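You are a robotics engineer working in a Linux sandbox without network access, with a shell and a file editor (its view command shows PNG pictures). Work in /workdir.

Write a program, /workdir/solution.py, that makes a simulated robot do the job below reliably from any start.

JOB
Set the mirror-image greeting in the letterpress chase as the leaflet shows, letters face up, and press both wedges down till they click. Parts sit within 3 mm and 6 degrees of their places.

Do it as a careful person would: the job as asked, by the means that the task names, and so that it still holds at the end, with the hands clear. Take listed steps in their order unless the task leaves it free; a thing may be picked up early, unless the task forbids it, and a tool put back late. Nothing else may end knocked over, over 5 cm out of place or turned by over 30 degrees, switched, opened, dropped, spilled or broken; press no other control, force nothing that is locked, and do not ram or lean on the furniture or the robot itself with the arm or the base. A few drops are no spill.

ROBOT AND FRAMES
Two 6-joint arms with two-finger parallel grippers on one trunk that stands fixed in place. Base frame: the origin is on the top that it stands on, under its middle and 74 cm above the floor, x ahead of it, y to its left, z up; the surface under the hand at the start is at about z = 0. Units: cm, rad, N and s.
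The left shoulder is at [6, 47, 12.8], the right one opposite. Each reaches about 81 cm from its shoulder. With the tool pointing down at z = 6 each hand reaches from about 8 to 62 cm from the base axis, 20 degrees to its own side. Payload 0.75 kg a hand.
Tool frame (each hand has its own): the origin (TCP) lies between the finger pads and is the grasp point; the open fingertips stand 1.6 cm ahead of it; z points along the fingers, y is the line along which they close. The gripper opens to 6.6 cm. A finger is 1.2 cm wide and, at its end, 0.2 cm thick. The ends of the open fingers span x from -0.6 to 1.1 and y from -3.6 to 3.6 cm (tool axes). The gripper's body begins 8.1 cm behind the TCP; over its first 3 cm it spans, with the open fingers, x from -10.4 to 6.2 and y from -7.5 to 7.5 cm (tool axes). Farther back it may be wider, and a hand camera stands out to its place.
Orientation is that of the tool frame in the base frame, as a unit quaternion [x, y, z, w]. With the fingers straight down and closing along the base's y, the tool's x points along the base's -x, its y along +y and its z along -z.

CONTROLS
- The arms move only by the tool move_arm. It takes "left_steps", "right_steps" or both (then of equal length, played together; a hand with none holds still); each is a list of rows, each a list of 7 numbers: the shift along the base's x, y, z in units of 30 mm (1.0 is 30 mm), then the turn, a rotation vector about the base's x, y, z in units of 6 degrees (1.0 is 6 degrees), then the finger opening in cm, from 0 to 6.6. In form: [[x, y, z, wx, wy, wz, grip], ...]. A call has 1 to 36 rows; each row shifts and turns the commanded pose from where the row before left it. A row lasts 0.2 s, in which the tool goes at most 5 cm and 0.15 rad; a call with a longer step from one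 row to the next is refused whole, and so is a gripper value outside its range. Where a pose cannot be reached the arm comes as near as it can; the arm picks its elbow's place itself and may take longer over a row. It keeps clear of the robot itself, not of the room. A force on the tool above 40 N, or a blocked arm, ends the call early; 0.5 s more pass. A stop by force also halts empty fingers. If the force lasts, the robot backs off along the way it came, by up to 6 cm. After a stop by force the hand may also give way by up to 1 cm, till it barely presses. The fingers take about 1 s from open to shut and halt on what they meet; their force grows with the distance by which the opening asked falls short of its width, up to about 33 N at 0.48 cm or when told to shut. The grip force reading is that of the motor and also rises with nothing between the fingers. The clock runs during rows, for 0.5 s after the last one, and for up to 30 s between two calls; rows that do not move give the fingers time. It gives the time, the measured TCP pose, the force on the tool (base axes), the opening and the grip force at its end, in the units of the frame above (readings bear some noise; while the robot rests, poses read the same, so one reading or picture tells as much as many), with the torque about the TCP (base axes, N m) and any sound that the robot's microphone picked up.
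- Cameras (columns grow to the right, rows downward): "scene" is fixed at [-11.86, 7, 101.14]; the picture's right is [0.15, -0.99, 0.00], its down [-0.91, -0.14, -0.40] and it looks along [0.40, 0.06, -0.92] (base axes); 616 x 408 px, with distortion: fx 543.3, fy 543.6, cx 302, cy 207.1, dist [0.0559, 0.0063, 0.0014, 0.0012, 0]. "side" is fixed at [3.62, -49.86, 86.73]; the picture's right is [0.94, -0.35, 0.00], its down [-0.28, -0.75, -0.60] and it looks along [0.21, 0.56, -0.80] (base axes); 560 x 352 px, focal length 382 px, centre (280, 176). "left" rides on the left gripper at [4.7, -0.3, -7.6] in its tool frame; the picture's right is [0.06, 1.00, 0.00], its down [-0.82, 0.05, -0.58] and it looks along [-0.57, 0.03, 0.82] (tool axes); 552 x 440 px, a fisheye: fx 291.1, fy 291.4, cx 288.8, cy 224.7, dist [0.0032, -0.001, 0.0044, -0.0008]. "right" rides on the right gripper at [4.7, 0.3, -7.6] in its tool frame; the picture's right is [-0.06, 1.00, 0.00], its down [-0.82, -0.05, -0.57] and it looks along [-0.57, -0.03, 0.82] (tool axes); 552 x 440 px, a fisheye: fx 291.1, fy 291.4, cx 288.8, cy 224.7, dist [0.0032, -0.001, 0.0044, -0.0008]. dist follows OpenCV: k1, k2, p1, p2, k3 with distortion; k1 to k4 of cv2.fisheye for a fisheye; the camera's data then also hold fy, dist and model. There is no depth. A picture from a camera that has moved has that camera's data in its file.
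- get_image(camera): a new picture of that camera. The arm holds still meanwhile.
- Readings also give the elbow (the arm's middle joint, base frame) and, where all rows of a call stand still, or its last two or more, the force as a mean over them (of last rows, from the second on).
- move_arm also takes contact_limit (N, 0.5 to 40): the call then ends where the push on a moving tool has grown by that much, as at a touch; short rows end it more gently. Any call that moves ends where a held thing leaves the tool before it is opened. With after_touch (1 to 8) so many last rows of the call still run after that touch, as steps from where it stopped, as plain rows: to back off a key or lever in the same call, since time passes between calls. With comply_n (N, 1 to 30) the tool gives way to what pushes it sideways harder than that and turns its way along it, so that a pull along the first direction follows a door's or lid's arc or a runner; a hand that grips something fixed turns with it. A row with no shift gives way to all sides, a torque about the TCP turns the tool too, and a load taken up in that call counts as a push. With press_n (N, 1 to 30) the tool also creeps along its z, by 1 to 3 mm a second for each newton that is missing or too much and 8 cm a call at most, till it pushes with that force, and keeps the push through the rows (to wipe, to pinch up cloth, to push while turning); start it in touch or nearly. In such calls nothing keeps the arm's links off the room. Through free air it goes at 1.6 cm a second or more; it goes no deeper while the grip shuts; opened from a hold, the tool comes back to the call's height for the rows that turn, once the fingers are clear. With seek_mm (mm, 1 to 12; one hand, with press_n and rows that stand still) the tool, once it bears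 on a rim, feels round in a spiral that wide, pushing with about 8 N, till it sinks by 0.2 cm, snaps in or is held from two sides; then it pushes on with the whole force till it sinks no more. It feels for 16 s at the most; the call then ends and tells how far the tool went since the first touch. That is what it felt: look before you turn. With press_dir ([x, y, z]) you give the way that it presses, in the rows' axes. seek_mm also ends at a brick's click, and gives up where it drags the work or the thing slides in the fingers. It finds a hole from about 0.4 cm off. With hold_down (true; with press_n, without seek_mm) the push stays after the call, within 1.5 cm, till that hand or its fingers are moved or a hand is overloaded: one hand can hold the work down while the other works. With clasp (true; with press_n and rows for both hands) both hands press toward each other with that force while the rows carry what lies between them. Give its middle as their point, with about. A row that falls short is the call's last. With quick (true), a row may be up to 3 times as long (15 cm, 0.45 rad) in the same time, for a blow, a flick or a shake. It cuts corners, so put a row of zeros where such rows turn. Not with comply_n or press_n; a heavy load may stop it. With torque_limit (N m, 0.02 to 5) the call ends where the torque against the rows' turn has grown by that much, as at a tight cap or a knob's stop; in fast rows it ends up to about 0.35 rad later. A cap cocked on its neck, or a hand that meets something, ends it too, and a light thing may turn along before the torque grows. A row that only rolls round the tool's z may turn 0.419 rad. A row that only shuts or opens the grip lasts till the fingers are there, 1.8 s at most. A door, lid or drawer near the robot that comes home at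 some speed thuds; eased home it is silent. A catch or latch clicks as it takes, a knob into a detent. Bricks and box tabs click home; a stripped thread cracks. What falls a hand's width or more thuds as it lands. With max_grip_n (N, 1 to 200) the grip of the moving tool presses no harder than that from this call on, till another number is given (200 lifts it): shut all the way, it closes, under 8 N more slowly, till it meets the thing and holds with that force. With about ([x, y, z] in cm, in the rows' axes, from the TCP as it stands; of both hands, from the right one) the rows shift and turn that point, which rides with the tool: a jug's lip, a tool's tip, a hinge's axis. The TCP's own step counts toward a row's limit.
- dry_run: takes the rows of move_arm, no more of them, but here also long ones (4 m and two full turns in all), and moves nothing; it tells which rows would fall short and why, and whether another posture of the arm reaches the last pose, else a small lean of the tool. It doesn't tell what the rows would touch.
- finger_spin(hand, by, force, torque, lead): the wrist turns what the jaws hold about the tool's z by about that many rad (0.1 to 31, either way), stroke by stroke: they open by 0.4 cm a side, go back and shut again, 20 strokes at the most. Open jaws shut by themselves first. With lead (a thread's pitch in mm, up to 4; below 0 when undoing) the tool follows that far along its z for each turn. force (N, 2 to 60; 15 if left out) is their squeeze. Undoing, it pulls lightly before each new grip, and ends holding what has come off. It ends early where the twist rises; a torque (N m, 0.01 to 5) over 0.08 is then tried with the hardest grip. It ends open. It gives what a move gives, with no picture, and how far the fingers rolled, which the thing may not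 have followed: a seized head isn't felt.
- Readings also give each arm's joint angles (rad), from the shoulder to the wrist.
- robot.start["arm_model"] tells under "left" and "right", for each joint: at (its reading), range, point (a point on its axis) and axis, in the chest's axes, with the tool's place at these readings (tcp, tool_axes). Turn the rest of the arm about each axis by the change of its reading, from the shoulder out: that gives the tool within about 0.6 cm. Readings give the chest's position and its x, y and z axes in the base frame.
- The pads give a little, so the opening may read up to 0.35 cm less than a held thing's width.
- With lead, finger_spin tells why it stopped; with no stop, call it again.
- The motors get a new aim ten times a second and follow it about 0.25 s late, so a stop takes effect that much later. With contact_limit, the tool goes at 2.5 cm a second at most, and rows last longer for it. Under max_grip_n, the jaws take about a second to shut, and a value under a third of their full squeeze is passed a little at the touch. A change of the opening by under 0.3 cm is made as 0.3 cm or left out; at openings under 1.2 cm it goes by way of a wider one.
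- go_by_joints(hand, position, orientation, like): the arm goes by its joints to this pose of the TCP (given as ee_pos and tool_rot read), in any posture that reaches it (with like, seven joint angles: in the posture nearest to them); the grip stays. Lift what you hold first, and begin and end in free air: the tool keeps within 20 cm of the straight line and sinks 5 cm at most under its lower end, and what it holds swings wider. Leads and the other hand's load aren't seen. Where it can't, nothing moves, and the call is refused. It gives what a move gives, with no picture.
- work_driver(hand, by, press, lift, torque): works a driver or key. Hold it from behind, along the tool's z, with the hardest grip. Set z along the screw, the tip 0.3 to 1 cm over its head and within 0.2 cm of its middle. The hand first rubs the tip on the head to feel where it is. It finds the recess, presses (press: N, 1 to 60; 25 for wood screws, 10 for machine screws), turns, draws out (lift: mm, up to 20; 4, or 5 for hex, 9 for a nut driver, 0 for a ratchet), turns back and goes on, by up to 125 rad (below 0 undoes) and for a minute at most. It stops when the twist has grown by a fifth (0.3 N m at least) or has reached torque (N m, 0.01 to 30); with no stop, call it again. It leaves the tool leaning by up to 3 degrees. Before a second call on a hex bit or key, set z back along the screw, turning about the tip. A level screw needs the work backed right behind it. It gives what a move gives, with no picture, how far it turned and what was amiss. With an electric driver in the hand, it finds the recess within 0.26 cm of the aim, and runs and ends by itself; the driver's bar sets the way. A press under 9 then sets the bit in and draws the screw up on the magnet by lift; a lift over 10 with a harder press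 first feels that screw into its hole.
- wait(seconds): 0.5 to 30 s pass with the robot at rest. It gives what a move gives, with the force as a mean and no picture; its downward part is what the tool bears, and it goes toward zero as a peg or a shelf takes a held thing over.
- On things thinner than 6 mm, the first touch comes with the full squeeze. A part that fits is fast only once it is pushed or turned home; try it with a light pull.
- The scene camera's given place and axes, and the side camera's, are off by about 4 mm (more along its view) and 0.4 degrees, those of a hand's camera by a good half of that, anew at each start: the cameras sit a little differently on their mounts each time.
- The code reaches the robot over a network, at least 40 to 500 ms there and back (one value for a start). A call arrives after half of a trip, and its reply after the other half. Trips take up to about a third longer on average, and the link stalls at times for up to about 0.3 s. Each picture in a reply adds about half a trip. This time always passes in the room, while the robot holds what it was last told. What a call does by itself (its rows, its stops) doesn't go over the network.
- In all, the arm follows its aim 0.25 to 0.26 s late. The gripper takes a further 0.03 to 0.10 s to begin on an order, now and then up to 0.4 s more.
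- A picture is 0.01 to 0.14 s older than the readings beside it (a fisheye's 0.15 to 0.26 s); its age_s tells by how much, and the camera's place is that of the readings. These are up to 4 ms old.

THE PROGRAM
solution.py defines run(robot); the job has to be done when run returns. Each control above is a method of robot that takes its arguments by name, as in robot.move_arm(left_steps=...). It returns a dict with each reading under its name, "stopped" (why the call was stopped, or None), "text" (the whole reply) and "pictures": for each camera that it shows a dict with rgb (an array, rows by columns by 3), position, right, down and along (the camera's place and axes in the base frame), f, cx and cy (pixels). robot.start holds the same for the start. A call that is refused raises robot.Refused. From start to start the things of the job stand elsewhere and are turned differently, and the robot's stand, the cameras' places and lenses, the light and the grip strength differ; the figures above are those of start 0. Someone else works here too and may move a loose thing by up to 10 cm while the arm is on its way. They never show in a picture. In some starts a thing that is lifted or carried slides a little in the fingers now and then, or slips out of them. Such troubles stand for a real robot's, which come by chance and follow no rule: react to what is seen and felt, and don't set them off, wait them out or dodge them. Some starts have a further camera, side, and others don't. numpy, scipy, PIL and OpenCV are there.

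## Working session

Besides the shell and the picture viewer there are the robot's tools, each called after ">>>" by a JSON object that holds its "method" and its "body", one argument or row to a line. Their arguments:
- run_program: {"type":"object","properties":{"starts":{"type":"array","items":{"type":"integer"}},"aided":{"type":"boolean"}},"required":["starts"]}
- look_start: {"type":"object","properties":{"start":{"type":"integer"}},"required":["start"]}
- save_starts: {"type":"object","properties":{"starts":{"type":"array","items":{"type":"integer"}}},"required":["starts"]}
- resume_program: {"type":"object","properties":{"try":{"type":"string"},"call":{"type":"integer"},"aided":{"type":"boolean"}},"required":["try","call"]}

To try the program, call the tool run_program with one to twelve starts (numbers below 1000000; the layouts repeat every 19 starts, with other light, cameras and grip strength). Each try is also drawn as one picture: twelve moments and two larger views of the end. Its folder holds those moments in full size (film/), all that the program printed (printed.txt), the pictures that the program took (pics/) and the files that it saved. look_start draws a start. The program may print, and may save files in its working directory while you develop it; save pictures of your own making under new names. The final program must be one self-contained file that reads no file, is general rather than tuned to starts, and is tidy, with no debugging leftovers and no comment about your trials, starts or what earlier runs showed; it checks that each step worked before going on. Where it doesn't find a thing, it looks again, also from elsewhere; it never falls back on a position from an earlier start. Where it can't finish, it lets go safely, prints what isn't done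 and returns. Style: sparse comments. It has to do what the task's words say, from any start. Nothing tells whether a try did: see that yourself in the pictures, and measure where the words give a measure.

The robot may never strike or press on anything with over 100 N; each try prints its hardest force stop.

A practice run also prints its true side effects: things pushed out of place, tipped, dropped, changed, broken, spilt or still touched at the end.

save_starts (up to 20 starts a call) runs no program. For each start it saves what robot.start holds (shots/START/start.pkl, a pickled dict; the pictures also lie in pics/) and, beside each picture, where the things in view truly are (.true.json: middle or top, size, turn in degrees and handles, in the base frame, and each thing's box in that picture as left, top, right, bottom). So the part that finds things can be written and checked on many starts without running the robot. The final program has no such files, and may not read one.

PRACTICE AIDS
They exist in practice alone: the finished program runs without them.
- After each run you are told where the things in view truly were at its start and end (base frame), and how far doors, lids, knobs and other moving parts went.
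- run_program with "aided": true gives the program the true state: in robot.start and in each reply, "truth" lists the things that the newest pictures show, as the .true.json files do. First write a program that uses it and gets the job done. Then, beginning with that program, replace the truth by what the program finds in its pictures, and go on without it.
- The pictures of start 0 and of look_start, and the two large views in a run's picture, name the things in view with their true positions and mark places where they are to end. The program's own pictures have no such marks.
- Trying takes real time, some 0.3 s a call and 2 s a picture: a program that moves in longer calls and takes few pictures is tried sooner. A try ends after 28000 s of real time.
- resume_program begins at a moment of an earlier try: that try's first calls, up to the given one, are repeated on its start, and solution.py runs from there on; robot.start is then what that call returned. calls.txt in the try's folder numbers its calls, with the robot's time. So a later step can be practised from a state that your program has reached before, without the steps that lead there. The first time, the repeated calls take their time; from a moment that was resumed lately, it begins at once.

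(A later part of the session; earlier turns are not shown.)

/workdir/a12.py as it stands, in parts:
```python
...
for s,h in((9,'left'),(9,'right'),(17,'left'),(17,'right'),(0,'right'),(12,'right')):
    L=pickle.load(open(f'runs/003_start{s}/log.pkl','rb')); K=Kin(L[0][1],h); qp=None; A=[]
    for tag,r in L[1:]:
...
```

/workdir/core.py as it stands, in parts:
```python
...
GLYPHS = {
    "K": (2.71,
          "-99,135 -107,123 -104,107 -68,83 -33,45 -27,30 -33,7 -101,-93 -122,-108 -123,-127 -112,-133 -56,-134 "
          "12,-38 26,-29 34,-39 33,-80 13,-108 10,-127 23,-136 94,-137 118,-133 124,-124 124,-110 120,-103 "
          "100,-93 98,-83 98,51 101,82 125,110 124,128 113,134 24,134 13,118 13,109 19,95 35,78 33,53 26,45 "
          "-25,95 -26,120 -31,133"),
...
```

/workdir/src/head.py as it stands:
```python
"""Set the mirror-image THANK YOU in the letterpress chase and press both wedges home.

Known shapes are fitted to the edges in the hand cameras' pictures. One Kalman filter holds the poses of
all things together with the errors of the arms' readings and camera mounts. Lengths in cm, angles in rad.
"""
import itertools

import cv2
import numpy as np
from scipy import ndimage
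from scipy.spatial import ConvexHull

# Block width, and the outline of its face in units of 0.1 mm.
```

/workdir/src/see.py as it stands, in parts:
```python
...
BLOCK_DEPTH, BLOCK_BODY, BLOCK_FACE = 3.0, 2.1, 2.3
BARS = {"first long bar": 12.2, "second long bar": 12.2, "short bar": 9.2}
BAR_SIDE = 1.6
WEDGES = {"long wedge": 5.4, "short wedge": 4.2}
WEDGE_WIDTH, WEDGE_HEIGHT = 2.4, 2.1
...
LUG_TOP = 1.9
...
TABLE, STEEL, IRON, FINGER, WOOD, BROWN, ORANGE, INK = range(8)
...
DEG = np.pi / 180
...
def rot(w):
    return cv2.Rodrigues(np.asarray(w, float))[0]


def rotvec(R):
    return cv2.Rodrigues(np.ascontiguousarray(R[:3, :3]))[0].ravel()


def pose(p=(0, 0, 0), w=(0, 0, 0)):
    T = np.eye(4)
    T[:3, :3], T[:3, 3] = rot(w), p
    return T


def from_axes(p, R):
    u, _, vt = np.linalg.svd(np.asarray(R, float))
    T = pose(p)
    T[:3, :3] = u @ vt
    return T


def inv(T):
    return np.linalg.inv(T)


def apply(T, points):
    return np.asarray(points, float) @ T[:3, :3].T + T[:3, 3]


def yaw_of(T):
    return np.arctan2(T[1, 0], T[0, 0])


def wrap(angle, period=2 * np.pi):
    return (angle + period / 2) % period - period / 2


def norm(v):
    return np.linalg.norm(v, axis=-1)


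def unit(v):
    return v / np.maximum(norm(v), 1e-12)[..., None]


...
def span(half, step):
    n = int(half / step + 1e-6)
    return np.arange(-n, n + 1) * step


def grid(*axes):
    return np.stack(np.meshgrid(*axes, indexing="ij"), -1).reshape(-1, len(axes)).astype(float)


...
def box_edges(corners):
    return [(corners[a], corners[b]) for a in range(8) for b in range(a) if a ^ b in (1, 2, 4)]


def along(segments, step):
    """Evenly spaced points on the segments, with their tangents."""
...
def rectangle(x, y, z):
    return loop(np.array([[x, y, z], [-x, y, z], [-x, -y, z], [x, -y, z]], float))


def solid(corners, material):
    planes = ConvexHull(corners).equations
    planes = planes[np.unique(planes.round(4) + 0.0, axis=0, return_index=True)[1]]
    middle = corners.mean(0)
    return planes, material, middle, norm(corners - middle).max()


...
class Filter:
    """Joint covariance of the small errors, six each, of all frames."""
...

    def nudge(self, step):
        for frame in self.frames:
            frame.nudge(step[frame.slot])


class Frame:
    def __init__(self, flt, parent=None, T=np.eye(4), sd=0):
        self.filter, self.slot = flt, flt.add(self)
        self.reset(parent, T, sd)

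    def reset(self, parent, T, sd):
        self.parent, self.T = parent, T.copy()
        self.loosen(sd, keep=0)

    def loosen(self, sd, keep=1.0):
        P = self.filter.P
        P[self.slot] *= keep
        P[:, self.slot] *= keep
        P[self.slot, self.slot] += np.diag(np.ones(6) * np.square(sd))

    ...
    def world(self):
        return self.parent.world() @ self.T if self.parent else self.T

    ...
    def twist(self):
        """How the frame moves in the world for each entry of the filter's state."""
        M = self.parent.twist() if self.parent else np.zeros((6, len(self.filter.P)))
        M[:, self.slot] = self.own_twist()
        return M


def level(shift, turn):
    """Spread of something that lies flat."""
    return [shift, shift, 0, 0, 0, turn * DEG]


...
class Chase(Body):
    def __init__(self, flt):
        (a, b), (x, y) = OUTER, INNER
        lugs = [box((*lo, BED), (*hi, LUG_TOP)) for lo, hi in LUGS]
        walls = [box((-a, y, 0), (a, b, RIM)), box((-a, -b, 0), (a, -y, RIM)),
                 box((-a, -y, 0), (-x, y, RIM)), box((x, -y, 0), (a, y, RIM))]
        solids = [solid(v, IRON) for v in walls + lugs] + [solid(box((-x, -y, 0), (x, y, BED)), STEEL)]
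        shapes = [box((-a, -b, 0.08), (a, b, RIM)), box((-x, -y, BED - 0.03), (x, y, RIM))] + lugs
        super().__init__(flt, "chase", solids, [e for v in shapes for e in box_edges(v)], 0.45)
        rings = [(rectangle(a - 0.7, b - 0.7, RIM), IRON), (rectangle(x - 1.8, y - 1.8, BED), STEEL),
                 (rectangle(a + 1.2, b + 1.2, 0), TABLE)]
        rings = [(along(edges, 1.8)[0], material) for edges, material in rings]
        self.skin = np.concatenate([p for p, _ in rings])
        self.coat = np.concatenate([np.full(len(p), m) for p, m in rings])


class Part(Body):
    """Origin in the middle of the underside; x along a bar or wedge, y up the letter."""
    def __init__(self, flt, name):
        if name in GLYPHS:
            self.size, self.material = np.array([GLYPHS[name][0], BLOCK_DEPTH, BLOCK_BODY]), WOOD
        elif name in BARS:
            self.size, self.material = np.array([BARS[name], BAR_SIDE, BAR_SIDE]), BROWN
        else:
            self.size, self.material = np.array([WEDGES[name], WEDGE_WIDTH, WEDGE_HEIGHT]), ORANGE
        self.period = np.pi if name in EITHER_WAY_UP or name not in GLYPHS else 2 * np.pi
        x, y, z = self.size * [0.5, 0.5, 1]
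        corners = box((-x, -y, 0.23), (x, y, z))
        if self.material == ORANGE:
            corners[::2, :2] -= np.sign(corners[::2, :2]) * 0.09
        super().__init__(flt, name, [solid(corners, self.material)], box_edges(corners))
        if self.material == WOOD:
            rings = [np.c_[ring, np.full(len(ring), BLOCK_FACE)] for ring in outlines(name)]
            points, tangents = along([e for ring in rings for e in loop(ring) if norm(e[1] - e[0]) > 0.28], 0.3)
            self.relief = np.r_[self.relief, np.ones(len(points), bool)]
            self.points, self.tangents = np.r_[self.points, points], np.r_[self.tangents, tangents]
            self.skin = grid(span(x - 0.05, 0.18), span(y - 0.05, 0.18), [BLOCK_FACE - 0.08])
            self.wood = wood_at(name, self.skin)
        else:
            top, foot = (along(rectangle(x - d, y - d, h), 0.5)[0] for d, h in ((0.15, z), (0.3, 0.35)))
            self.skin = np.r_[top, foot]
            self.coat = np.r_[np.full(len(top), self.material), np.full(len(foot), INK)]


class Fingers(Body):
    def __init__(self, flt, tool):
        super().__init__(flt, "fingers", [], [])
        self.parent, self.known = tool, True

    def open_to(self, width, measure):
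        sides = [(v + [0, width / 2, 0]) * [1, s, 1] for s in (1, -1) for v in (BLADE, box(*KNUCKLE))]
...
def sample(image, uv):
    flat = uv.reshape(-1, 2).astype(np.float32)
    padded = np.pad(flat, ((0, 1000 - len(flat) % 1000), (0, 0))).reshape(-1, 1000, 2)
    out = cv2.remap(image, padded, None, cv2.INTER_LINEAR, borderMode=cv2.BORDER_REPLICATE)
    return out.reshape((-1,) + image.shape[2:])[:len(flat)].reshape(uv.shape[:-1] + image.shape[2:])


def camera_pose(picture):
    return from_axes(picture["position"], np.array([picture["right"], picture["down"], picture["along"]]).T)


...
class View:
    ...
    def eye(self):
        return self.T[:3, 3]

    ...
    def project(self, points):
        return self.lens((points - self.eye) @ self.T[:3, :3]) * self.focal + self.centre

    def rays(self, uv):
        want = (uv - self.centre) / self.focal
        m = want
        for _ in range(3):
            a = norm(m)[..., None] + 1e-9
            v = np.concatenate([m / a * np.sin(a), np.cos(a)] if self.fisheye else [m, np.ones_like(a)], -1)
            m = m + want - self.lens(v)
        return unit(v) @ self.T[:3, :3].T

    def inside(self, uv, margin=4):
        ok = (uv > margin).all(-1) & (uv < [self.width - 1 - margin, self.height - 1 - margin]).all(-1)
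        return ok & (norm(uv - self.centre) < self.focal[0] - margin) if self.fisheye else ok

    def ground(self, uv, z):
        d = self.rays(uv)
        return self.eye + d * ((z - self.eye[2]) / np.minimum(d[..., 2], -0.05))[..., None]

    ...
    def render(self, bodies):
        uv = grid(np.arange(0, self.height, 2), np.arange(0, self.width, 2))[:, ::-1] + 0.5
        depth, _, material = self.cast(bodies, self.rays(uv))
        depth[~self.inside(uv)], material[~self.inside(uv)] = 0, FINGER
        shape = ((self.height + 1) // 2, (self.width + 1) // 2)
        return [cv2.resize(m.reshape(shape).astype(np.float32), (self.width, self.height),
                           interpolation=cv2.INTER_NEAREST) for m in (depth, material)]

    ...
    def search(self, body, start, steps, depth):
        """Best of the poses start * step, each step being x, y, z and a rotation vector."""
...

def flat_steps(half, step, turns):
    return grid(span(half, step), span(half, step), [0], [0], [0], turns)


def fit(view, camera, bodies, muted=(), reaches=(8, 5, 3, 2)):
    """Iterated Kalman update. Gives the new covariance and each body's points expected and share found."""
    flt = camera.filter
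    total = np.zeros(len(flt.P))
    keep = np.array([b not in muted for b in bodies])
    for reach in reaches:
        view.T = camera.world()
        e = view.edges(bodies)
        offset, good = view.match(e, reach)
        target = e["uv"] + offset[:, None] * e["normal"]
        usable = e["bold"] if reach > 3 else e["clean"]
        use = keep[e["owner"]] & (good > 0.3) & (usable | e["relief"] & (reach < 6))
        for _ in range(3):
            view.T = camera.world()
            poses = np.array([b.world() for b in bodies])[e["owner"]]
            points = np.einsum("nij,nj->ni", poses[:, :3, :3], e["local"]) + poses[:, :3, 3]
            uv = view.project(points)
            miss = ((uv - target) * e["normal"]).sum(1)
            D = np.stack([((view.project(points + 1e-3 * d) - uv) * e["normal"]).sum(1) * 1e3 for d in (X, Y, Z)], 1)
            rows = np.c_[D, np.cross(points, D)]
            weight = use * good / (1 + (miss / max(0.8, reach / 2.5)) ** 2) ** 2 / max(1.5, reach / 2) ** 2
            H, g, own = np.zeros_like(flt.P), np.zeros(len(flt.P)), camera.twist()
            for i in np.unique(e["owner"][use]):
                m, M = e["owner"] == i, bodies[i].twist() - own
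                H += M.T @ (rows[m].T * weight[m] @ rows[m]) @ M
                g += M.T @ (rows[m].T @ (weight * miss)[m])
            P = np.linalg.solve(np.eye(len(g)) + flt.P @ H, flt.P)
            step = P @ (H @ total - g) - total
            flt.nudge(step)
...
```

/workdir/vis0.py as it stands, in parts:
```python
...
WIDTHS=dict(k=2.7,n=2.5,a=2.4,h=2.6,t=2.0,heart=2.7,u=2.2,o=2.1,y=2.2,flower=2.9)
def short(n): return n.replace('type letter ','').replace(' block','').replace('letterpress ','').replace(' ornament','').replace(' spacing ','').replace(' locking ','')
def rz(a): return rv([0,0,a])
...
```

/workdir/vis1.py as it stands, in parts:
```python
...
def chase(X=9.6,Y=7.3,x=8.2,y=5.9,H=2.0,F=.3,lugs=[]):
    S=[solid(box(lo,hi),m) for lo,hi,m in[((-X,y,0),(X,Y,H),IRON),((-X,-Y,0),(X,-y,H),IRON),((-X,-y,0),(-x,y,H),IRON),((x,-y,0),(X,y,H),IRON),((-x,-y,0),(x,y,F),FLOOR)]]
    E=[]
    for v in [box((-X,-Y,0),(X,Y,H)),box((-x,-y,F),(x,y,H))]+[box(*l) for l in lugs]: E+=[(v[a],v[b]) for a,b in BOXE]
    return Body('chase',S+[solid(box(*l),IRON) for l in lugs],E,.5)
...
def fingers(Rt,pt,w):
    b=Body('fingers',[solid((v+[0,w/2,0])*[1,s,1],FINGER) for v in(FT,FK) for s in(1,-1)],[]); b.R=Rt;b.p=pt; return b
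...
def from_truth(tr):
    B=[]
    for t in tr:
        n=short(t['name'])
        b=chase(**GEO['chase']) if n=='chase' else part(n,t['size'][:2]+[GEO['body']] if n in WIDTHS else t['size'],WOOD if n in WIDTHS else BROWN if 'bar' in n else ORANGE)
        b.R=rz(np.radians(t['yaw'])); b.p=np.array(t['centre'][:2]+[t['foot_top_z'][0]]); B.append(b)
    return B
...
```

View /workdir/tmp/a.png

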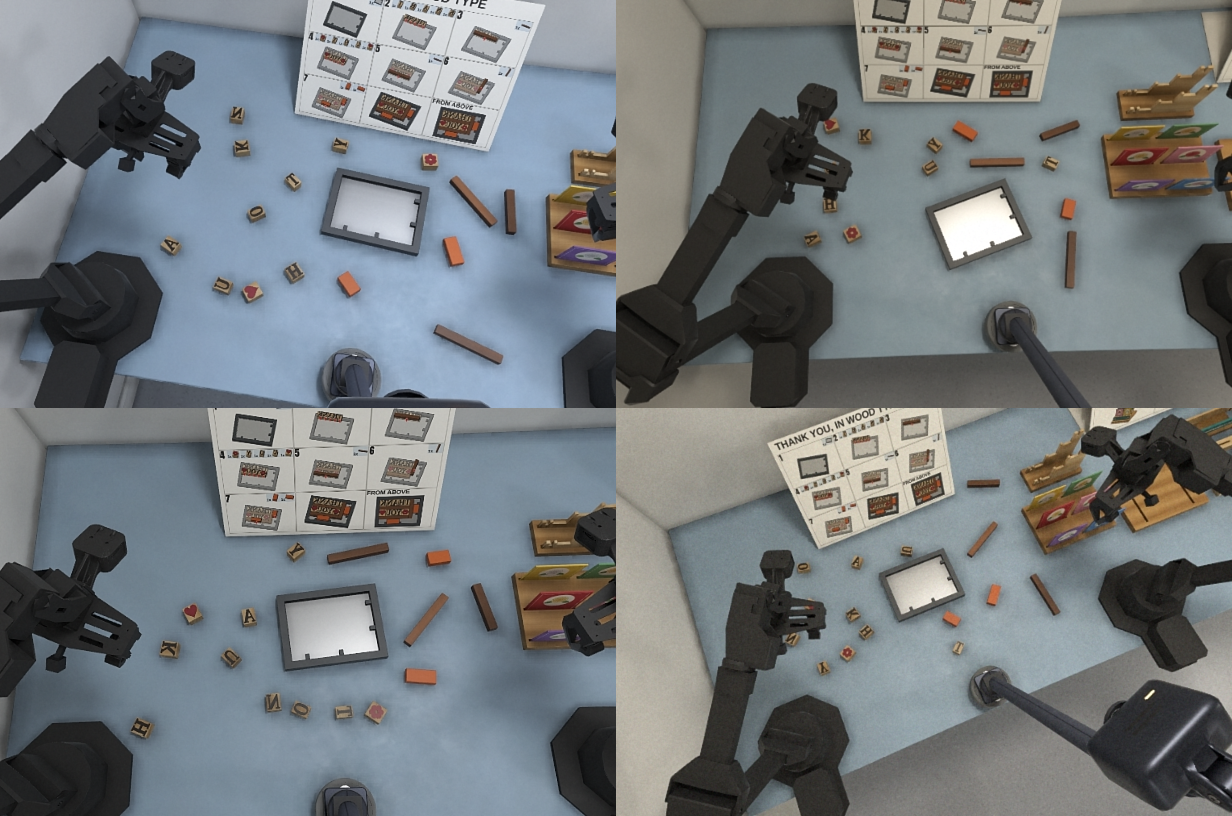

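```bash
cd /workdir; python - <<'E'
import re
s=open('src/see.py').read()
s=s.replace('''        self.skin = np.concatenate([p for p, _ in rings])
        self.coat = np.concatenate([np.full(len(p), m) for p, m in rings])
''','''        self.skin = np.concatenate([p for p, _ in rings])
        self.coat = np.concatenate([np.full(len(p), m) for p, m in rings])
        self.probes = self.skin, self.coat
''')
s=s.replace('''        super().__init__(flt, name, [solid(corners, self.material)], box_edges(corners))
''','''        super().__init__(flt, name, [solid(corners, self.material)], box_edges(corners))
        self.corners = corners
        rim = along(rectangle(x - 0.2, y - 0.2, z - 0.3), 2.2)[0]
        self.probes = rim, np.full(len(rim), INK)
''')
s=s.replace('''        self.parent, self.known = tool, True
''','''        self.parent, self.known = tool, True
        self.probes = np.zeros((0, 3)), np.zeros(0, int)
''')
s=s.replace('''    def rays(self, uv):
''','''    def motion(self, points):
        """How the points' pixels move with a twist of the world."""
        D = np.stack([(self.project(points + 1e-3 * d) - self.project(points)) * 1e3 for d in (X, Y, Z)], -1)
        return np.concatenate([D, np.cross(points[:, None], D)], -1)

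    def rays(self, uv):
''')
s=s.replace('''            D = np.stack([((view.project(points + 1e-3 * d) - uv) * e["normal"]).sum(1) * 1e3 for d in (X, Y, Z)], 1)
            rows = np.c_[D, np.cross(points, D)]
''','''            rows = np.einsum("ni,nij->nj", e["normal"], view.motion(points))
''')
s=s.replace('''            uv = view.project(points)
            miss = ((uv - target) * e["normal"]).sum(1)
''','''            miss = ((view.project(points) - target) * e["normal"]).sum(1)
''')
s=s.replace('''def fit(view, camera, bodies, muted=(), reaches=(8, 5, 3, 2)):
    """Iterated Kalman update. Gives the new covariance and each body's points expected and share found."""
    flt = camera.filter
    total = np.zeros(len(flt.P))
''','''def align(view, camera, bodies):
    """The step of the filter's state that best lays the bodies on their colours, from however far off."""
    P = camera.filter.P
    free = (view.render([b for b in bodies if isinstance(b, Fingers)])[1] != FINGER).astype(np.float32)
    points = [apply(b.world(), b.probes[0]) for b in bodies]
    J = np.concatenate([view.motion(p) @ (b.twist() - camera.twist()) for b, p in zip(bodies, points)])
    uv, coat = view.project(np.concatenate(points)), np.concatenate([b.probes[1] for b in bodies])
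    ok = view.inside(uv, -20) & (norm(np.concatenate(points) - view.eye) < 45)
    if ok.sum() < 4:
        return np.zeros(len(P))
    J, uv, coat = J[ok].reshape(-1, len(P)), uv[ok], coat[ok]
    power, modes = (a[..., -3:] for a in np.linalg.eigh(J @ P @ J.T))
    steps = P @ J.T @ modes / np.sqrt(power + 1e-9)
    amounts = grid(*(span(3, max(0.2, 3.5 / np.sqrt(p / len(uv) + 1e-9))) for p in power))
    moved = uv + (amounts @ (J @ steps).T).reshape(len(amounts), -1, 2).astype(np.float32)
    score = sum(sample(cv2.GaussianBlur((view.looks[m] - 0.5) * free, (0, 0), 2.5), moved[:, coat == m]).sum(1)
                for m in set(coat))
    return steps @ amounts[(score - 0.3 * (amounts ** 2).sum(1)).argmax()]


def fit(view, camera, bodies, guess, muted=(), reaches=(8, 5, 3, 2)):
    """Iterated Kalman update. Gives the new covariance and each body's points expected and share found."""
    flt = camera.filter
    total = np.zeros(len(flt.P)) + guess
    flt.nudge(total)
''')
s=s.replace('''    def nudge(self, step):
        for frame in self.frames:
            frame.nudge(step[frame.slot])
''','''    def nudge(self, step):
        for frame in self.frames:
            frame.nudge(step[frame.slot])

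    def save(self):
        return [dict(vars(frame)) for frame in self.frames]

    def restore(self, saved):
        for frame, state in zip(self.frames, saved):
            vars(frame).update(state)
''')
s=s.replace('''

def flat_steps(''','''
    def blobs(self, material):
        """Outlines of the warm patches that lie clear on the table or the chase and that nothing explains."""
        warm = cv2.morphologyEx(np.uint8(self.looks[INK] > 0.5), cv2.MORPH_CLOSE, disc(2))
        taken = cv2.dilate(np.uint8(material >= FINGER), disc(2))
        plain = (self.looks[TABLE] > 0.3) | (material > TABLE)
        for outline in cv2.findContours(warm, cv2.RETR_EXTERNAL, cv2.CHAIN_APPROX_NONE)[0]:
            if cv2.contourArea(outline) < 0.0004 * self.focal[0] ** 2:
                continue
            mask = cv2.fillConvexPoly(np.zeros_like(warm), cv2.convexHull(outline), 1)
            ring = cv2.dilate(mask, disc(8)) > cv2.dilate(mask, disc(4))
            if plain[ring].mean() > 0.55 and taken[mask > 0].mean() < 0.5:
                yield outline[:, 0].astype(float), mask > 0, not taken[outline[:, 0, 1], outline[:, 0, 0]].any()

    def overlay(self, part, outline, z, tilt=np.eye(4)):
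        """The pose, lying at height z, at which the part's silhouette best covers an outline; and how well."""
        def shadow(T):
            corners = apply(T, part.corners)
            return hull(self.eye + (corners - self.eye) * (self.eye[2] / (self.eye[2] - corners[:, 2:])))

        patch = hull(self.ground(outline, 0))
        middle = centroid(patch)
        best = 0, None
        for turns in (span(90, 10) * DEG, span(6, 2) * DEG):
            start = best[1] if best[0] else pose((*middle, z)) @ tilt
            for turn in turns:
                T = pose(w=Z * turn) @ start
                T[:3, 3] = start[:3, 3]
                for _ in range(2):
                    T[:2, 3] += (middle - centroid(shadow(T))) * (1 - (z + 1) / self.eye[2])
                both = cv2.intersectConvexConvex(shadow(T), patch)[0]
                share = both / (cv2.contourArea(shadow(T)) + cv2.contourArea(patch) - both)
                best = max(best, (share, T), key=first)
        return best


def first(pair):
    return pair[0]


def disc(radius):
    return cv2.getStructuringElement(cv2.MORPH_ELLIPSE, (2 * radius + 1, 2 * radius + 1))


def hull(points):
    return cv2.convexHull(points[:, :2].astype(np.float32))[:, 0]


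def centroid(polygon):
    m = cv2.moments(polygon)
    return np.array([m["m10"], m["m01"]]) / m["m00"] if m["m00"] else polygon.mean(0)


def flat_steps(''')
open('src/see.py','w').write(s)
E
cat > src/arm.py <<'E'


# ---------------------------------------------------------------- the arms

MOVING_JOINTS = [0, 1, 3, 4, 5, 6]
JOINT_ERRORS = np.array([1.0, 0.8, 0.8, 2.5, 2.5, 3.5]) * DEG
JOINT_FRICTION = np.array([1.5, 5, 3.5, 3, 3, 3]) * 1e-3
PLAY = np.array([0.08, 0.08, 0.08, 0.3 * DEG, 0.3 * DEG, 0.3 * DEG])
MOUNT_ERRORS = np.array([0.25, 0.2, 0.3, 0.25 * DEG, 0.25 * DEG, 0.25 * DEG])
TIP = pose((0.44, 0, 1.56))
OPEN = 6.6


def tool_at(tip, yaw, lean=0.0):
    """Tool pose with the fingertips at tip, closing along the y of yaw, and leant about that line."""
    return pose(tip, Z * yaw) @ pose(w=Y * (np.pi + lean)) @ inv(TIP)


def tip_of(T):
    return (T @ TIP)[:3, 3]


def closing_yaw(T):
    return np.arctan2(-T[0, 1], T[1, 1])


def shifted(T, by):
    return pose(by) @ T


def difference(a, b):
    return np.r_[a[:3, 3] - b[:3, 3], rotvec(a[:3, :3] @ b[:3, :3].T)]


def read_pose(reply, side):
    T = pose(reply[side + "_ee_pos"])
    T[:3, :3] = Rotation.from_quat(reply[side + "_tool_rot"]).as_matrix()
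    return T


class Joints(Frame):
    """The tool where the readings put it once each joint's constant error is added."""

    def __init__(self, flt, parent, start, side):
        model = start["arm_model"][side]
        chest = from_axes(start["chest position"], np.transpose(start["chest axes"]))
        self.home = np.array(model["at"])[MOVING_JOINTS]
        self.pivots = apply(chest, model["point"])[MOVING_JOINTS]
        self.axes = unit(np.array(model["axis"]) @ chest[:3, :3].T)[MOVING_JOINTS]
        self.rest = chest @ from_axes(model["tcp"], np.transpose(model["tool_axes"]))
        self.error, self.q, self.reading = np.zeros(6), self.home, self.rest
        super().__init__(flt, parent, self.rest, JOINT_ERRORS)

    def forward(self, q):
        T, screws = np.eye(4), []
        for pivot, axis, angle in zip(self.pivots, self.axes, q - self.home):
            screws.append(np.r_[np.cross(apply(T, pivot), T[:3, :3] @ axis), T[:3, :3] @ axis])
            turn = pose(w=axis * angle)
            turn[:3, 3] = pivot - turn[:3, :3] @ pivot
            T = T @ turn
        return T @ self.rest, np.array(screws).T

    def solve(self, goal, q):
        weight = np.array([1, 1, 1, 20, 20, 20])
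        for _ in range(30):
            T, J = self.forward(q)
            miss = difference(goal, T) * weight
            if norm(miss) < 1e-3:
                break
            J[:3] += np.cross(J[3:].T, T[:3, 3]).T
            J *= weight[:, None]
            step = np.linalg.solve(J.T @ J + 0.3 * np.eye(6), J.T @ miss)
            q = q + step / max(1, np.abs(step).max() / 0.4)
        return q

    def nudge(self, step):
        self.error = self.error + step
        self.T = self.forward(self.q + self.error)[0] @ inv(self.forward(self.q)[0]) @ self.reading

    def own_twist(self):
        return self.forward(self.q + self.error)[1]


class Arm:
    def __init__(self, robot, flt, side):
        self.robot, self.side = robot, side
        self.base = Frame(flt, sd=[0.4, 0.4, 0.4, 0.002, 0.002, 0.002])
        self.joints = Joints(flt, self.base, robot.start, side)
        self.tool = Frame(flt, self.joints, sd=PLAY)
        self.command = read_pose(robot.start, side)
        self.mount = inv(self.command) @ camera_pose(robot.start["pictures"][side])
        self.camera = Frame(flt, self.tool, self.mount, MOUNT_ERRORS)
        self.fingers = Fingers(flt, self.tool)
        self.shoulder, elbow, _, wrist = self.joints.pivots[1:5]
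        self.links = norm(elbow - self.shoulder), norm(wrist - elbow), norm(self.joints.rest[:3, 3] - wrist)
        self.outward = np.sign(self.shoulder[1])
        self.grip, self.held, self.slack, self.calibrated = OPEN, None, np.zeros(6), False
        self.take(robot.start)

    def take(self, reply):
        self.reply, self.width = reply, reply[self.side + "_grip_width"]
        self.locate(read_pose(reply, self.side), np.array(reply[self.side + "_joint angles"])[MOVING_JOINTS])

    def locate(self, reading, q):
        joints = self.joints
        q = joints.solve(reading, q)
        keep = np.exp(-norm(q - joints.q) / 0.25)
        self.tool.loosen(PLAY * np.sqrt(1 - keep ** 2), keep)
        self.tool.T = pose(self.tool.T[:3, 3] * keep, rotvec(self.tool.T) * keep)
        self.slack = np.clip(self.slack + (q - joints.q) / 6e-4, -1, 1)
        joints.q, joints.reading = q, reading
        joints.nudge(0)

    @property
    def T(self):
        return self.tool.world()

    def wrist(self, T):
        return T[:3, 3] - self.links[2] * T[:3, 2] - self.shoulder

    def heading(self, T):
        return np.arctan2(*self.wrist(T)[1::-1])

    def roll(self, T):
        return wrap(closing_yaw(T) - self.heading(T))

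    def strain(self, T):
        """Cost of a pose: stretched out, rolled far, or with the elbow swung out beside the robot."""
        upper, fore, _ = self.links
        wrist = self.wrist(T)
        flat, d = norm(wrist[:2]), norm(wrist)
        if not 14 < d < upper + fore - 1.6 or abs(self.roll(T)) > 163 * DEG:
            return np.inf
        rise = np.arctan2(wrist[2], flat) + np.arccos((upper ** 2 + d ** 2 - fore ** 2) / (2 * upper * d))
        elbow = upper * np.cos(rise) * wrist[1] / flat * self.outward
        return 0.15 * max(0, d - 55) ** 2 + 8 * max(0, elbow - 1.2) ** 2 + 0.1 * abs(self.roll(T))

    def angles_for(self, T):
        """The joint readings at which the tool is truly at T."""
        joints = self.joints
        q = joints.q.copy()
        q[0] -= self.outward * (self.heading(T) - self.heading(joints.reading))
        q[5] += self.outward * (self.roll(T) - self.roll(joints.reading))
        return joints.solve(inv(self.base.T) @ T @ inv(self.tool.T), q) - joints.error

    def rows(self, a, b, pace=4.0, count=None):
        """Rows along the straight line from pose a to pose b, rolling the way that the wrist can."""
        yaws = [self.heading(T) + self.roll(T) for T in (a, b)]
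        rests = [rot(-Z * yaw) @ T[:3, :3] for yaw, T in zip(yaws, (a, b))]
        tilt, turn, shift = rotvec(rests[1] @ rests[0].T), yaws[1] - yaws[0], b[:3, 3] - a[:3, 3]
        n = count or int(max(norm(shift) / pace, (abs(turn) + norm(tilt)) / 0.14)) + 1
        R = [rot(Z * (yaws[0] + turn * s)) @ rot(tilt * s) @ rests[0] for s in np.linspace(0, 1, n + 1)]
        return [[*(shift / n / 3), *(rotvec(new @ old.T) / (6 * DEG)), self.grip] for old, new in zip(R, R[1:])]

    def still(self, count):
        return [[0.0] * 6 + [self.grip]] * count

    def send(self, rows, command, **options):
        self.command = command
        for i in range(0, len(rows), 36):
            steps = [[float(v) for v in row] for row in rows[i:i + 36]]
            self.take(self.robot.move_arm(**{self.side + "_steps": steps}, **options))
            if self.reply["stopped"]:
                break
        if self.reply["stopped"] or norm(self.command[:3, 3] - self.joints.reading[:3, 3]) > 2.5:
            self.command, self.slack = self.joints.reading, np.zeros(6)
        return not self.reply["stopped"]

    def go(self, T, grip=None, pace=4.0, **options):
        """One move to T, carrying over the joints' sag and allowing for their friction."""
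        self.grip = self.grip if grip is None else float(np.clip(grip, 0, OPEN))
        joints = self.joints
        q = self.angles_for(T)
        lag = joints.solve(self.command, joints.q) - joints.q
        lag += JOINT_FRICTION * (np.clip((q - joints.q) / 2e-3 + self.slack, -1, 1) - self.slack)
        command = joints.forward(q + lag * np.exp(-norm((q - joints.q)[:3]) / 2))[0]
        return self.send(self.rows(self.command, command, pace) + self.still(1), command, **options)

    def settle(self, T, tolerance, tries=4, **options):
        """Repeat the move until the fingertips are within tolerance of where T puts them."""
        for _ in range(tries):
            miss = np.abs(difference(T @ TIP, self.T @ TIP))
            if max(norm(miss[:2]), miss[2] / 1.5, 5 * norm(miss[3:])) < tolerance:
                break
            if not self.go(T, **options):
                return False
        return True

    def set_grip(self, width):
        rows = 1 + int(abs(width - self.width) / 1.6)
        self.grip = float(np.clip(width, 0, OPEN))
        self.send(self.still(rows), self.command)
E
sed -i 's/^from scipy.spatial import ConvexHull/from scipy.spatial import ConvexHull\nfrom scipy.spatial.transform import Rotation/' src/head.py
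cat > src/world.py <<'E'


# ---------------------------------------------------------------- keeping track of things

class World:
    """What is known of the chase, the parts and the arms, kept up to date from pictures."""

    def __init__(self, robot):
        self.robot, self.filter = robot, Filter()
        self.arms = [Arm(robot, self.filter, side) for side in ("left", "right")]
        self.chase = Chase(self.filter)
        self.parts = {name: Part(self.filter, name) for name in (*GLYPHS, *BARS, *WEDGES)}
        self.spots, self.report, self.lug_votes = [], {}, 0.0

    def bodies(self):
        return [b for b in (self.chase, *self.parts.values()) if b.known]

    def picture(self, camera):
        return View(self.robot.get_image(camera=camera)["pictures"][camera])

    def look(self, arm):
        view = self.view = self.picture(arm.side)
        arm.locate(view.T @ inv(arm.mount), arm.joints.q)
        view.T = arm.camera.world()
        arm.fingers.open_to(arm.width, arm.held is None and arm.width > 1)
        for body in self.bodies():
            body.loosen(self.drift(body))
        bodies = self.bodies() + [arm.fingers]
        saved, guess = self.filter.save(), align(view, arm.camera, bodies)
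        P, self.report = fit(view, arm.camera, bodies, guess)
        doubtful = [b for b in self.bodies() if self.doubt(b)]
        if doubtful:
            self.filter.restore(saved)
            P, self.report = fit(view, arm.camera, bodies, guess, doubtful)
        self.filter.P = P
        for body in doubtful:
            if self.doubt(body):
                self.recover(view, arm, body)
        if self.seen(self.chase):
            self.turn_chase(view)
        self.detect(view, arm)

    def drift(self, body):
        if body.parent not in (None, self.chase):
            return [0.04, 0.02, 0.04, 0.5 * DEG, 1 * DEG, 0.5 * DEG]
        return level(0.02, 0.05) if body is self.chase else level(0.04, 0.6)

    def seen(self, body):
        expected, share = self.report.get(body, (0, 0))
        return body.known and expected >= 12 and share >= 0.55

    def doubt(self, body):
        return self.report[body][0] >= 12 and not self.seen(body)

    def refit(self, view, arm, body):
        """Fit one body afresh from where it has just been put; true if its edges are found there."""
        bodies = self.bodies() + [arm.fingers]
        saved = self.filter.save()
        P, report = fit(view, arm.camera, bodies, 0, [b for b in bodies if b is not body], (6, 4, 2))
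        self.report[body] = report[body]
        if self.seen(body):
            self.filter.P = P
        else:
            self.filter.restore(saved)
        return self.seen(body)

    def recover(self, view, arm, body):
        """Search round a body that does not show where it was thought to be."""
        if norm(body.world()[:3, 3] - view.eye) > 33:
            return
        depth = view.render([b for b in self.bodies() if b is not body] + [arm.fingers])[0]
        if body is self.chase:
            searches, sd = [flat_steps(12, 1, span(40, 5) * DEG), flat_steps(1, 0.25, span(5, 1) * DEG)], level(1, 3)
        else:
            searches, sd = [flat_steps(1.2, 0.2, span(24, 6) * DEG)], level(0.3, 5)
        before = T = body.world()
        for steps in searches:
            score, T = view.search(body, T, steps, depth)
        local = inv(body.parent.world()) if body.parent else np.eye(4)
        body.reset(body.parent, local @ T, sd)
        if score < 0.5 or not self.refit(view, arm, body):
            body.reset(body.parent, local @ before, sd)
            if body is not self.chase:
                self.lose(body)

    def lose(self, part):
        part.reset(None, part.world(), 0)
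        part.known = False
        self.spots.insert(0, part.T[:3, 3])

    def turn_chase(self, view):
        """The lugs tell which way round the chase lies."""
        lugs = np.array([[-5.2, -5.1, LUG_TOP], [1.1, -5.1, LUG_TOP], [7.4, -1.35, LUG_TOP], [7.4, 3.8, LUG_TOP]])
        if abs(self.lug_votes) < 2:
            depth = view.render(self.bodies()[1:] + [arm.fingers for arm in self.arms])[0]
            points = apply(self.chase.T, np.r_[lugs, lugs * [-1, -1, 1]])
            uv = view.project(points)
            clear = view.inside(uv) & (sample(depth, uv) > norm(points - view.eye))
            light = np.minimum(sample(view.light, uv), 1)
            self.lug_votes += ((light[4:] - light[:4]) * clear[:4] * clear[4:]).sum()
            if self.lug_votes < 0:
                self.chase.T, self.lug_votes = self.chase.T @ pose(w=Z * np.pi), -self.lug_votes

    def detect(self, view, arm):
        """Name the patches that no known part explains, and note the rest as spots to look at."""
        depth, material = view.render(self.bodies() + [arm.fingers])
        for outline, mask, whole in view.blobs(material):
            spot = view.ground(outline.mean(0), 1.2)
            if norm(spot - view.eye) > 36:
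                continue
            found = self.identify(view, outline, mask, depth) if whole else None
            if found:
                part, T = found
                part.reset(None, T, level(1.5, 8))
                part.known = True
                part.known = self.refit(view, arm, part)
            if all(norm(spot - s) > 3 for s in self.spots):
                self.spots.append(spot)
        self.spots = [s for s in self.spots if not any(p.known and p.covers(s, 1.0) for p in self.parts.values())]

    def identify(self, view, outline, mask, depth):
        loose = [p for p in self.parts.values() if not p.known or p.parent is None and not self.seen(p)]
        orange = view.looks[ORANGE][mask].mean() > 0.6
        names = WEDGES if orange else ("first long bar", "short bar", "A")
        share, T, like = max(((*view.overlay(self.parts[n], outline, 0), self.parts[n]) for n in names), key=first)
        if share < 0.72:
            return None
        if like.material != WOOD:
            twins = [p for p in loose if (p.size == like.size).all() and share > 0.8]
            twins = [p for p in twins if not p.known or norm(p.T[:3, 3] - T[:3, 3]) < 12]
            return (min(twins, key=lambda p: p.known), T) if twins else None
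        steps = flat_steps(0.2, 0.2, np.arange(0, 360, 10) * DEG)
        rough = sorted(((*view.search(self.parts[n], T, steps, depth), self.parts[n]) for n in GLYPHS), key=first)
        steps = flat_steps(0.16, 0.08, span(6, 3) * DEG)
        fine = sorted(((*view.search(p, T, steps, depth), p) for _, T, p in rough[-4:]), key=first)
        score, T, part = fine[-1]
        return (part, T) if score > 0.6 and score > fine[-2][0] + 0.08 and part in loose else None
E
python - <<'E'
s=open('/workdir/src/see.py').read()
s=s.replace('''            self.coat = np.r_[np.full(len(top), self.material), np.full(len(foot), INK)]
''','''            self.coat = np.r_[np.full(len(top), self.material), np.full(len(foot), INK)]

    def covers(self, point, margin):
        return (np.abs(apply(inv(self.world()), point)[:2]) < self.size[:2] / 2 + margin).all()
''')
open('/workdir/src/see.py','w').write(s)
E
cat > b1.py <<'E'
import sys,time,pickle,os
os.environ['OMP_NUM_THREADS']='1';os.environ['OPENBLAS_NUM_THREADS']='1'
os.system('cat src/head.py src/glyphs.py src/see.py src/arm.py src/world.py > core.py')
from core import *
from devtools import *
for s in sys.argv[1:]:
    L=pickle.load(open(f'runs/003_start{s}/log.pkl','rb')); st=L[0][1]
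    class R:
        start=st
        def get_image(self,camera): return self.r
    rb=R(); w=World(rb); last=st; truth={}
    for k,(tag,r) in enumerate(L[1:]):
        if tag[0]!='pic':
            for a in w.arms: a.take(r)
            continue
        rb.r=r; tt=truth_poses(r['truth'])
        if tag[1]=='scene':
            v=w.picture('scene'); depth=np.full(v.light.shape,1e3,np.float32); c=w.chase
            sc,T=v.search(c,pose((32,3,0)),flat_steps(26,1.3,np.arange(0,180,10)*DEG),depth)
            sc,T=v.search(c,T,flat_steps(1.2,.3,span(9,1.5)*DEG),depth); c.reset(None,T,level(1.2,2.5)); c.known=True; continue
        a=w.arms[tag[1]=='right']; t0=time.time(); before=set(w.bodies()); w.look(a)
        print(k,tag[1][0],'%.1fs'%(time.time()-t0),'n',len(w.bodies()),'sp',len(w.spots),' '.join('%s:%d/%.2f'%(abbr(b.name),*v) for b,v in w.report.items() if v[0]>=12 and (v[1]<.75 or b is w.chase)),'+',[abbr(b.name) for b in set(w.bodies())-before],'-',[abbr(b.name) for b in before-set(w.bodies())], errors(w,tt,.35,3))
    print([a.joints.error/DEG for a in w.arms],[a.base.T[:3,3] for a in w.arms],w.spots)
E
cat > devtools.py <<'E'
from core import *
np.set_printoptions(suppress=True,precision=2,linewidth=190)
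def abbr(n): return {'first long bar':'b1','second long bar':'b2','short bar':'b3','long wedge':'w1','short wedge':'w2','heart':'he','flower':'fl','chase':'ch','fingers':'fi'}.get(n,n)
def truth_poses(tr):
    out=[]
    for t in tr:
        n=t['name'].replace('type letter ','').replace(' block','').replace('letterpress ','').replace(' ornament','').replace(' spacing','').replace(' locking','')
        n=n.upper() if len(n)==1 else n
        out.append((n,pose((*t['centre'][:2],t['foot_top_z'][0]),Z*(t['yaw']+(90 if n=='short wedge' else 0))*DEG),t))
    return out
def truth_of(b,tt):
    c=[x for x in tt if x[0]==b.name or x[0]=='long bar' and 'long bar' in b.name]
    return min(c,key=lambda x:norm(x[1][:3,3]-b.world()[:3,3])) if c else None
def errors(w,tt,dp=0,da=0):
    o=[]
    for b in w.bodies():
        t=truth_of(b,tt)
        if t is None: continue
        T=b.world(); d=T[:3,3]-t[1][:3,3]; a=wrap(yaw_of(T)-yaw_of(t[1]),getattr(b,'period',2*np.pi))/DEG
        if norm(d[:2])>dp or abs(a)>da: o.append('%s(%.1f %.1f %.0f)'%(abbr(b.name),d[0],d[1],a))
    return ' '.join(o)
E
python b1.py 0
```

```text
5 l 0.5s n 2 sp 1 ch:145/0.64 + ['Y'] - [] ch(-0.1 0.6 180)
8 l 0.3s n 3 sp 4 fi:84/0.65 + ['H'] - [] ch(0.0 0.5 180)
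13 l 0.7s n 5 sp 4 ch:64/0.73 H:42/0.74 + ['O', 'he'] - [] ch(0.2 -0.0 -180)
16 l 0.4s n 6 sp 5 ch:152/0.72 + ['fl'] - [] 
19 l 0.3s n 7 sp 5  + ['N'] - [] N(-0.1 -0.1 -179)
24 l 0.2s n 7 sp 6 ch:159/0.91 H:21/0.57 he:17/0.71 Y:39/0.67 + [] - [] N(-0.0 -0.1 -179)
27 l 0.2s n 7 sp 6 ch:22/0.82 + [] - [] N(0.1 -0.2 -178) O(0.4 -0.1 -0)
30 l 0.3s n 8 sp 5 ch:165/0.97 he:13/0.62 fl:43/0.70 + ['w2'] - [] ch(0.3 -0.1 180) N(0.2 -0.2 -178) he(0.4 0.0 -0) O(0.4 -0.1 -0)
35 l 0.2s n 8 sp 5 ch:126/0.76 fl:24/0.71 + [] - [] ch(0.3 -0.1 180) N(0.3 -0.2 -179) he(0.4 0.0 -0) O(0.4 -0.1 -0)
38 l 0.7s n 11 sp 2  + ['A', 'T', 'U'] - [] ch(0.3 -0.1 180) N(0.3 -0.2 -179) A(0.4 0.0 -0) T(0.3 -0.1 -1) he(0.4 0.0 -0) O(0.4 -0.1 -0)
41 l 0.3s n 11 sp 2 ch:105/0.58 O:40/0.62 + [] - [] ch(0.3 -0.1 180) N(0.3 -0.2 -179) A(0.4 0.0 -0) T(0.3 -0.1 -1) he(0.4 0.0 -0) O(0.4 -0.1 -0)
46 l 0.2s n 11 sp 2 ch:136/0.76 + [] - [] ch(0.3 -0.1 180) N(0.3 -0.2 -179) A(0.4 0.0 -0) T(0.3 -0.1 -1) he(0.4 0.1 -1) U(0.4 -0.0 -0) O(0.4 -0.1 -1) w2(0.4 -0.1 -0)
49 l 0.7s n 12 sp 1 ch:18/0.22 + ['K'] - [] ch(0.3 -0.1 180) K(0.4 -0.2 -1) N(0.3 -0.2 180) A(0.4 -0.0 -0) he(0.4 0.1 -1) U(0.4 -0.0 -0) O(0.4 -0.1 -1) w2(0.4 -0.0 -0)
52 l 0.2s n 12 sp 1 ch:164/0.63 + [] - [] ch(0.3 -0.1 180) K(0.4 -0.2 -1) N(0.4 -0.2 180) A(0.4 -0.0 -0) H(0.4 0.0 0) T(0.3 -0.1 -1) he(0.4 0.1 -1) U(0.4 -0.0 -0) O(0.4 -0.1 -1) w2(0.4 -0.1 -0)
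57 l 0.2s n 12 sp 1 ch:213/0.69 + [] - [] ch(0.3 -0.1 180) K(0.4 -0.2 -1) N(0.4 -0.2 180) A(0.4 -0.0 -0) T(0.4 -0.1 -0) he(0.4 0.1 -1) U(0.4 -0.0 -0) O(0.4 -0.1 -1) Y(0.3 -0.1 -1) w2(0.4 -0.1 -0)
60 l 0.2s n 12 sp 1 ch:140/0.77 H:34/0.68 + [] - [] ch(0.3 -0.1 180) K(0.4 -0.2 -1) N(0.4 -0.3 179) A(0.4 -0.0 -0) T(0.3 -0.1 -0) he(0.4 0.1 -1) U(0.4 -0.1 -0) O(0.4 -0.1 -1) w2(0.4 -0.0 -0)
63 l 0.5s n 12 sp 1 ch:87/0.33 + [] - [] ch(0.3 -0.1 180) K(0.4 -0.2 -1) N(0.4 -0.3 179) A(0.4 -0.0 0) he(0.4 0.1 -1) U(0.4 -0.1 -0) O(0.4 -0.1 -1) w2(0.4 -0.1 -1)
68 l 0.2s n 12 sp 1 ch:196/0.80 Y:52/0.65 + [] - [] ch(0.2 -0.1 180) K(0.4 -0.2 -1) N(0.4 -0.2 179) A(0.4 -0.0 0) T(0.3 -0.1 -0) he(0.4 0.1 -1) U(0.4 -0.1 -0) O(0.4 -0.1 -1) w2(0.4 -0.1 -1)
71 l 0.5s n 12 sp 1 ch:102/0.47 w2:19/0.68 + [] - [] ch(0.2 -0.0 180) K(0.4 -0.2 -1) N(0.4 -0.3 179) A(0.4 -0.1 0) H(0.4 -0.0 0) T(0.4 -0.1 -0) he(0.4 0.1 -1) U(0.4 -0.1 -0) O(0.4 -0.1 -0) w2(0.4 -0.0 -1)
74 l 0.2s n 12 sp 1 ch:45/0.69 H:42/0.74 he:23/0.74 + [] - [] ch(0.3 -0.1 -180) K(0.4 -0.2 -1) N(0.4 -0.3 179) A(0.4 -0.1 0) T(0.4 -0.1 -0) he(0.4 0.1 -1) U(0.4 -0.1 -0) O(0.4 -0.1 -0) w2(0.4 -0.0 -1)
79 l 0.2s n 12 sp 1  + [] - [] ch(0.3 -0.1 -180) K(0.4 -0.2 -1) N(0.4 -0.3 179) A(0.4 -0.1 0) T(0.4 -0.1 -0) he(0.4 0.0 -1) U(0.4 -0.1 -0) O(0.4 -0.1 -0) w2(0.4 -0.0 -1)
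82 l 0.5s n 12 sp 1 ch:61/0.05 O:70/0.70 + [] - [] ch(0.3 -0.1 -180) K(0.4 -0.2 -1) N(0.4 -0.3 179) A(0.4 -0.1 0) T(0.4 -0.1 -0) he(0.4 0.0 -1) U(0.4 -0.1 -1) O(0.4 -0.1 -0) w2(0.4 -0.0 -1)
86 r 0.2s n 12 sp 3 ch:105/0.59 + [] - [] ch(-0.1 -0.3 -180) K(0.3 -0.3 -1) N(0.3 -0.4 179) A(0.4 -0.1 0) T(0.3 -0.2 -0) U(0.3 -0.1 -1) O(0.3 -0.2 -1)
89 r 0.2s n 12 sp 5 ch:28/0.89 + [] - [] ch(0.1 -0.2 179) K(0.3 -0.4 -1) N(0.3 -0.5 179) A(0.4 -0.0 -0)
94 r 0.3s n 13 sp 4 ch:138/0.71 w2:18/0.67 + ['w1'] - [] ch(0.1 -0.2 179) K(0.3 -0.4 -1) N(0.3 -0.5 179) A(0.4 -0.0 -0) fl(0.1 -0.4 -1)
97 r 0.2s n 13 sp 5 ch:182/0.66 + [] - [] ch(0.1 -0.2 179) K(0.3 -0.4 -1) N(0.3 -0.5 179) A(0.4 -0.1 -0) fl(0.1 -0.4 -0)
100 r 0.2s n 13 sp 5 ch:119/0.62 + [] - [] ch(0.1 -0.3 179) K(0.3 -0.4 -1) N(0.3 -0.5 179) A(0.4 -0.1 -0) fl(0.0 -0.4 -0)
105 r 0.3s n 15 sp 3 ch:71/0.94 b3:70/0.59 b1:81/0.72 + ['b1', 'b3'] - [] ch(0.1 -0.2 179) K(0.3 -0.4 -1) N(0.3 -0.5 179) A(0.4 -0.0 -0) fl(-0.0 -0.4 -1) b1(-0.2 -0.3 -0) b3(-0.2 -0.3 -1)
108 r 0.2s n 15 sp 3 ch:130/0.82 fl:38/0.68 b3:48/0.71 + [] - [] ch(0.1 -0.2 179) K(0.3 -0.4 -1) N(0.3 -0.5 179) A(0.4 -0.0 -0) fl(0.0 -0.4 -1) b1(-0.1 -0.3 -0) b3(-0.2 -0.3 -1)
111 r 0.4s n 14 sp 4 ch:154/0.82 H:31/0.71 fl:33/0.64 b3:19/0.32 w1:44/0.68 + [] - ['b3'] ch(0.1 -0.2 180) K(0.3 -0.4 -1) N(0.3 -0.5 179) A(0.4 -0.1 -0) Y(0.1 -0.4 -1)
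116 r 0.3s n 14 sp 4 ch:185/0.77 T:40/0.72 + [] - [] ch(0.1 -0.3 180) K(0.3 -0.3 -1) N(0.3 -0.5 179) A(0.4 -0.0 -0) Y(0.1 -0.4 -1)
119 r 0.6s n 15 sp 3 ch:104/0.23 b3:70/0.56 + ['b3'] - [] ch(0.1 -0.3 180) K(0.3 -0.3 -1) N(0.3 -0.5 179) A(0.4 -0.0 -0) Y(0.1 -0.4 -1)
122 r 0.2s n 15 sp 3 ch:219/0.74 + [] - [] K(0.3 -0.3 -1) N(0.3 -0.5 179) A(0.4 -0.0 -0) Y(0.1 -0.4 -1) b3(-0.2 -0.3 -1)
127 r 0.2s n 15 sp 3 ch:117/0.85 b1:83/0.71 b3:70/0.56 + [] - [] K(0.3 -0.3 -1) N(0.3 -0.5 179) A(0.4 -0.0 -0) Y(0.1 -0.3 -1) fl(-0.0 -0.4 -1) b1(-0.2 -0.3 -0) b3(-0.2 -0.3 -1)
130 r 0.2s n 15 sp 3 ch:14/1.00 + [] - [] K(0.3 -0.4 -1) N(0.3 -0.5 179) A(0.4 -0.0 -0) Y(0.1 -0.4 -1) fl(-0.0 -0.4 -1) b1(-0.2 -0.3 -0) b3(-0.2 -0.3 -1)
133 r 0.4s n 15 sp 3 ch:138/0.80 b1:45/0.58 b3:49/0.59 + [] - [] K(0.3 -0.3 -1) N(0.3 -0.5 179) A(0.4 -0.0 -0) Y(0.1 -0.3 -1) fl(0.0 -0.3 -0) b1(-0.2 -0.4 -0) b3(-0.2 -0.3 -1)
138 r 0.2s n 15 sp 3 ch:116/0.69 fl:19/0.58 b3:70/0.56 + [] - [] K(0.3 -0.4 -1) N(0.3 -0.5 179) A(0.4 -0.0 -0) Y(0.1 -0.3 -1) fl(0.0 -0.4 -0) b1(-0.2 -0.3 -0) b3(-0.2 -0.3 -1)
141 r 0.2s n 15 sp 3 ch:22/0.86 b1:61/0.70 b3:70/0.61 + [] - [] K(0.3 -0.3 -1) N(0.3 -0.5 179) A(0.4 -0.0 -0) Y(0.1 -0.3 -1) fl(0.0 -0.4 -0) b1(-0.2 -0.4 -0) b3(-0.2 -0.3 -1)
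144 r 0.3s n 15 sp 3 ch:224/0.82 b3:54/0.61 + [] - [] K(0.3 -0.3 -1) N(0.3 -0.5 179) A(0.4 -0.0 -0) fl(0.0 -0.4 -0) b1(-0.2 -0.4 -0) b3(-0.2 -0.3 -1)
149 r 0.3s n 15 sp 3 b1:88/0.58 b3:60/0.70 + [] - [] K(0.3 -0.4 -1) N(0.3 -0.5 179) A(0.4 -0.1 -0) Y(0.1 -0.3 -1) fl(-0.0 -0.4 -0) b3(-0.3 -0.3 -1)
152 r 0.5s n 15 sp 3 ch:216/0.75 Y:62/0.65 b1:70/0.61 b3:53/0.68 + [] - [] K(0.3 -0.4 -1) N(0.3 -0.5 179) A(0.4 -0.1 -0) Y(0.1 -0.4 -1) fl(-0.1 -0.4 -0) b1(-0.3 -0.4 -0) b3(-0.3 -0.3 -1)
155 r 0.4s n 15 sp 3 ch:152/0.90 b1:60/0.65 b3:56/0.55 + [] - [] K(0.3 -0.4 -1) N(0.3 -0.5 179) A(0.4 -0.1 -0) Y(0.2 -0.4 -1) fl(-0.0 -0.4 -0) b1(-0.2 -0.3 -0) b3(-0.3 -0.3 -1)
160 r 0.2s n 15 sp 3 ch:181/0.75 + [] - [] K(0.3 -0.4 -1) N(0.3 -0.5 179) A(0.4 -0.1 -0) Y(0.2 -0.4 -1) fl(-0.0 -0.4 -0) b1(-0.2 -0.3 -0) b3(-0.3 -0.3 -1)
163 r 0.2s n 15 sp 3 ch:213/0.92 Y:27/0.70 b1:49/0.63 + [] - [] K(0.3 -0.4 -1) N(0.3 -0.5 179) A(0.4 -0.1 -0) Y(0.1 -0.4 -1) fl(-0.0 -0.4 -0) b1(-0.2 -0.3 -0) b3(-0.3 -0.3 -1)
[array([ 0.89,  0.07, -0.06, -0.89, -2.1 ,  1.1 ]), array([-0.13,  0.48, -0.16, -1.59,  2.06,  2.29])] [array([-0.19,  0.15, -0.01]), array([0.25, 0.01, 0.09])] [array([ 33.5, -26.3,   1.2]), array([ 10.03, -18.44,   1.2 ]), array([ 34.56, -44.02,   1.2 ])]
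```

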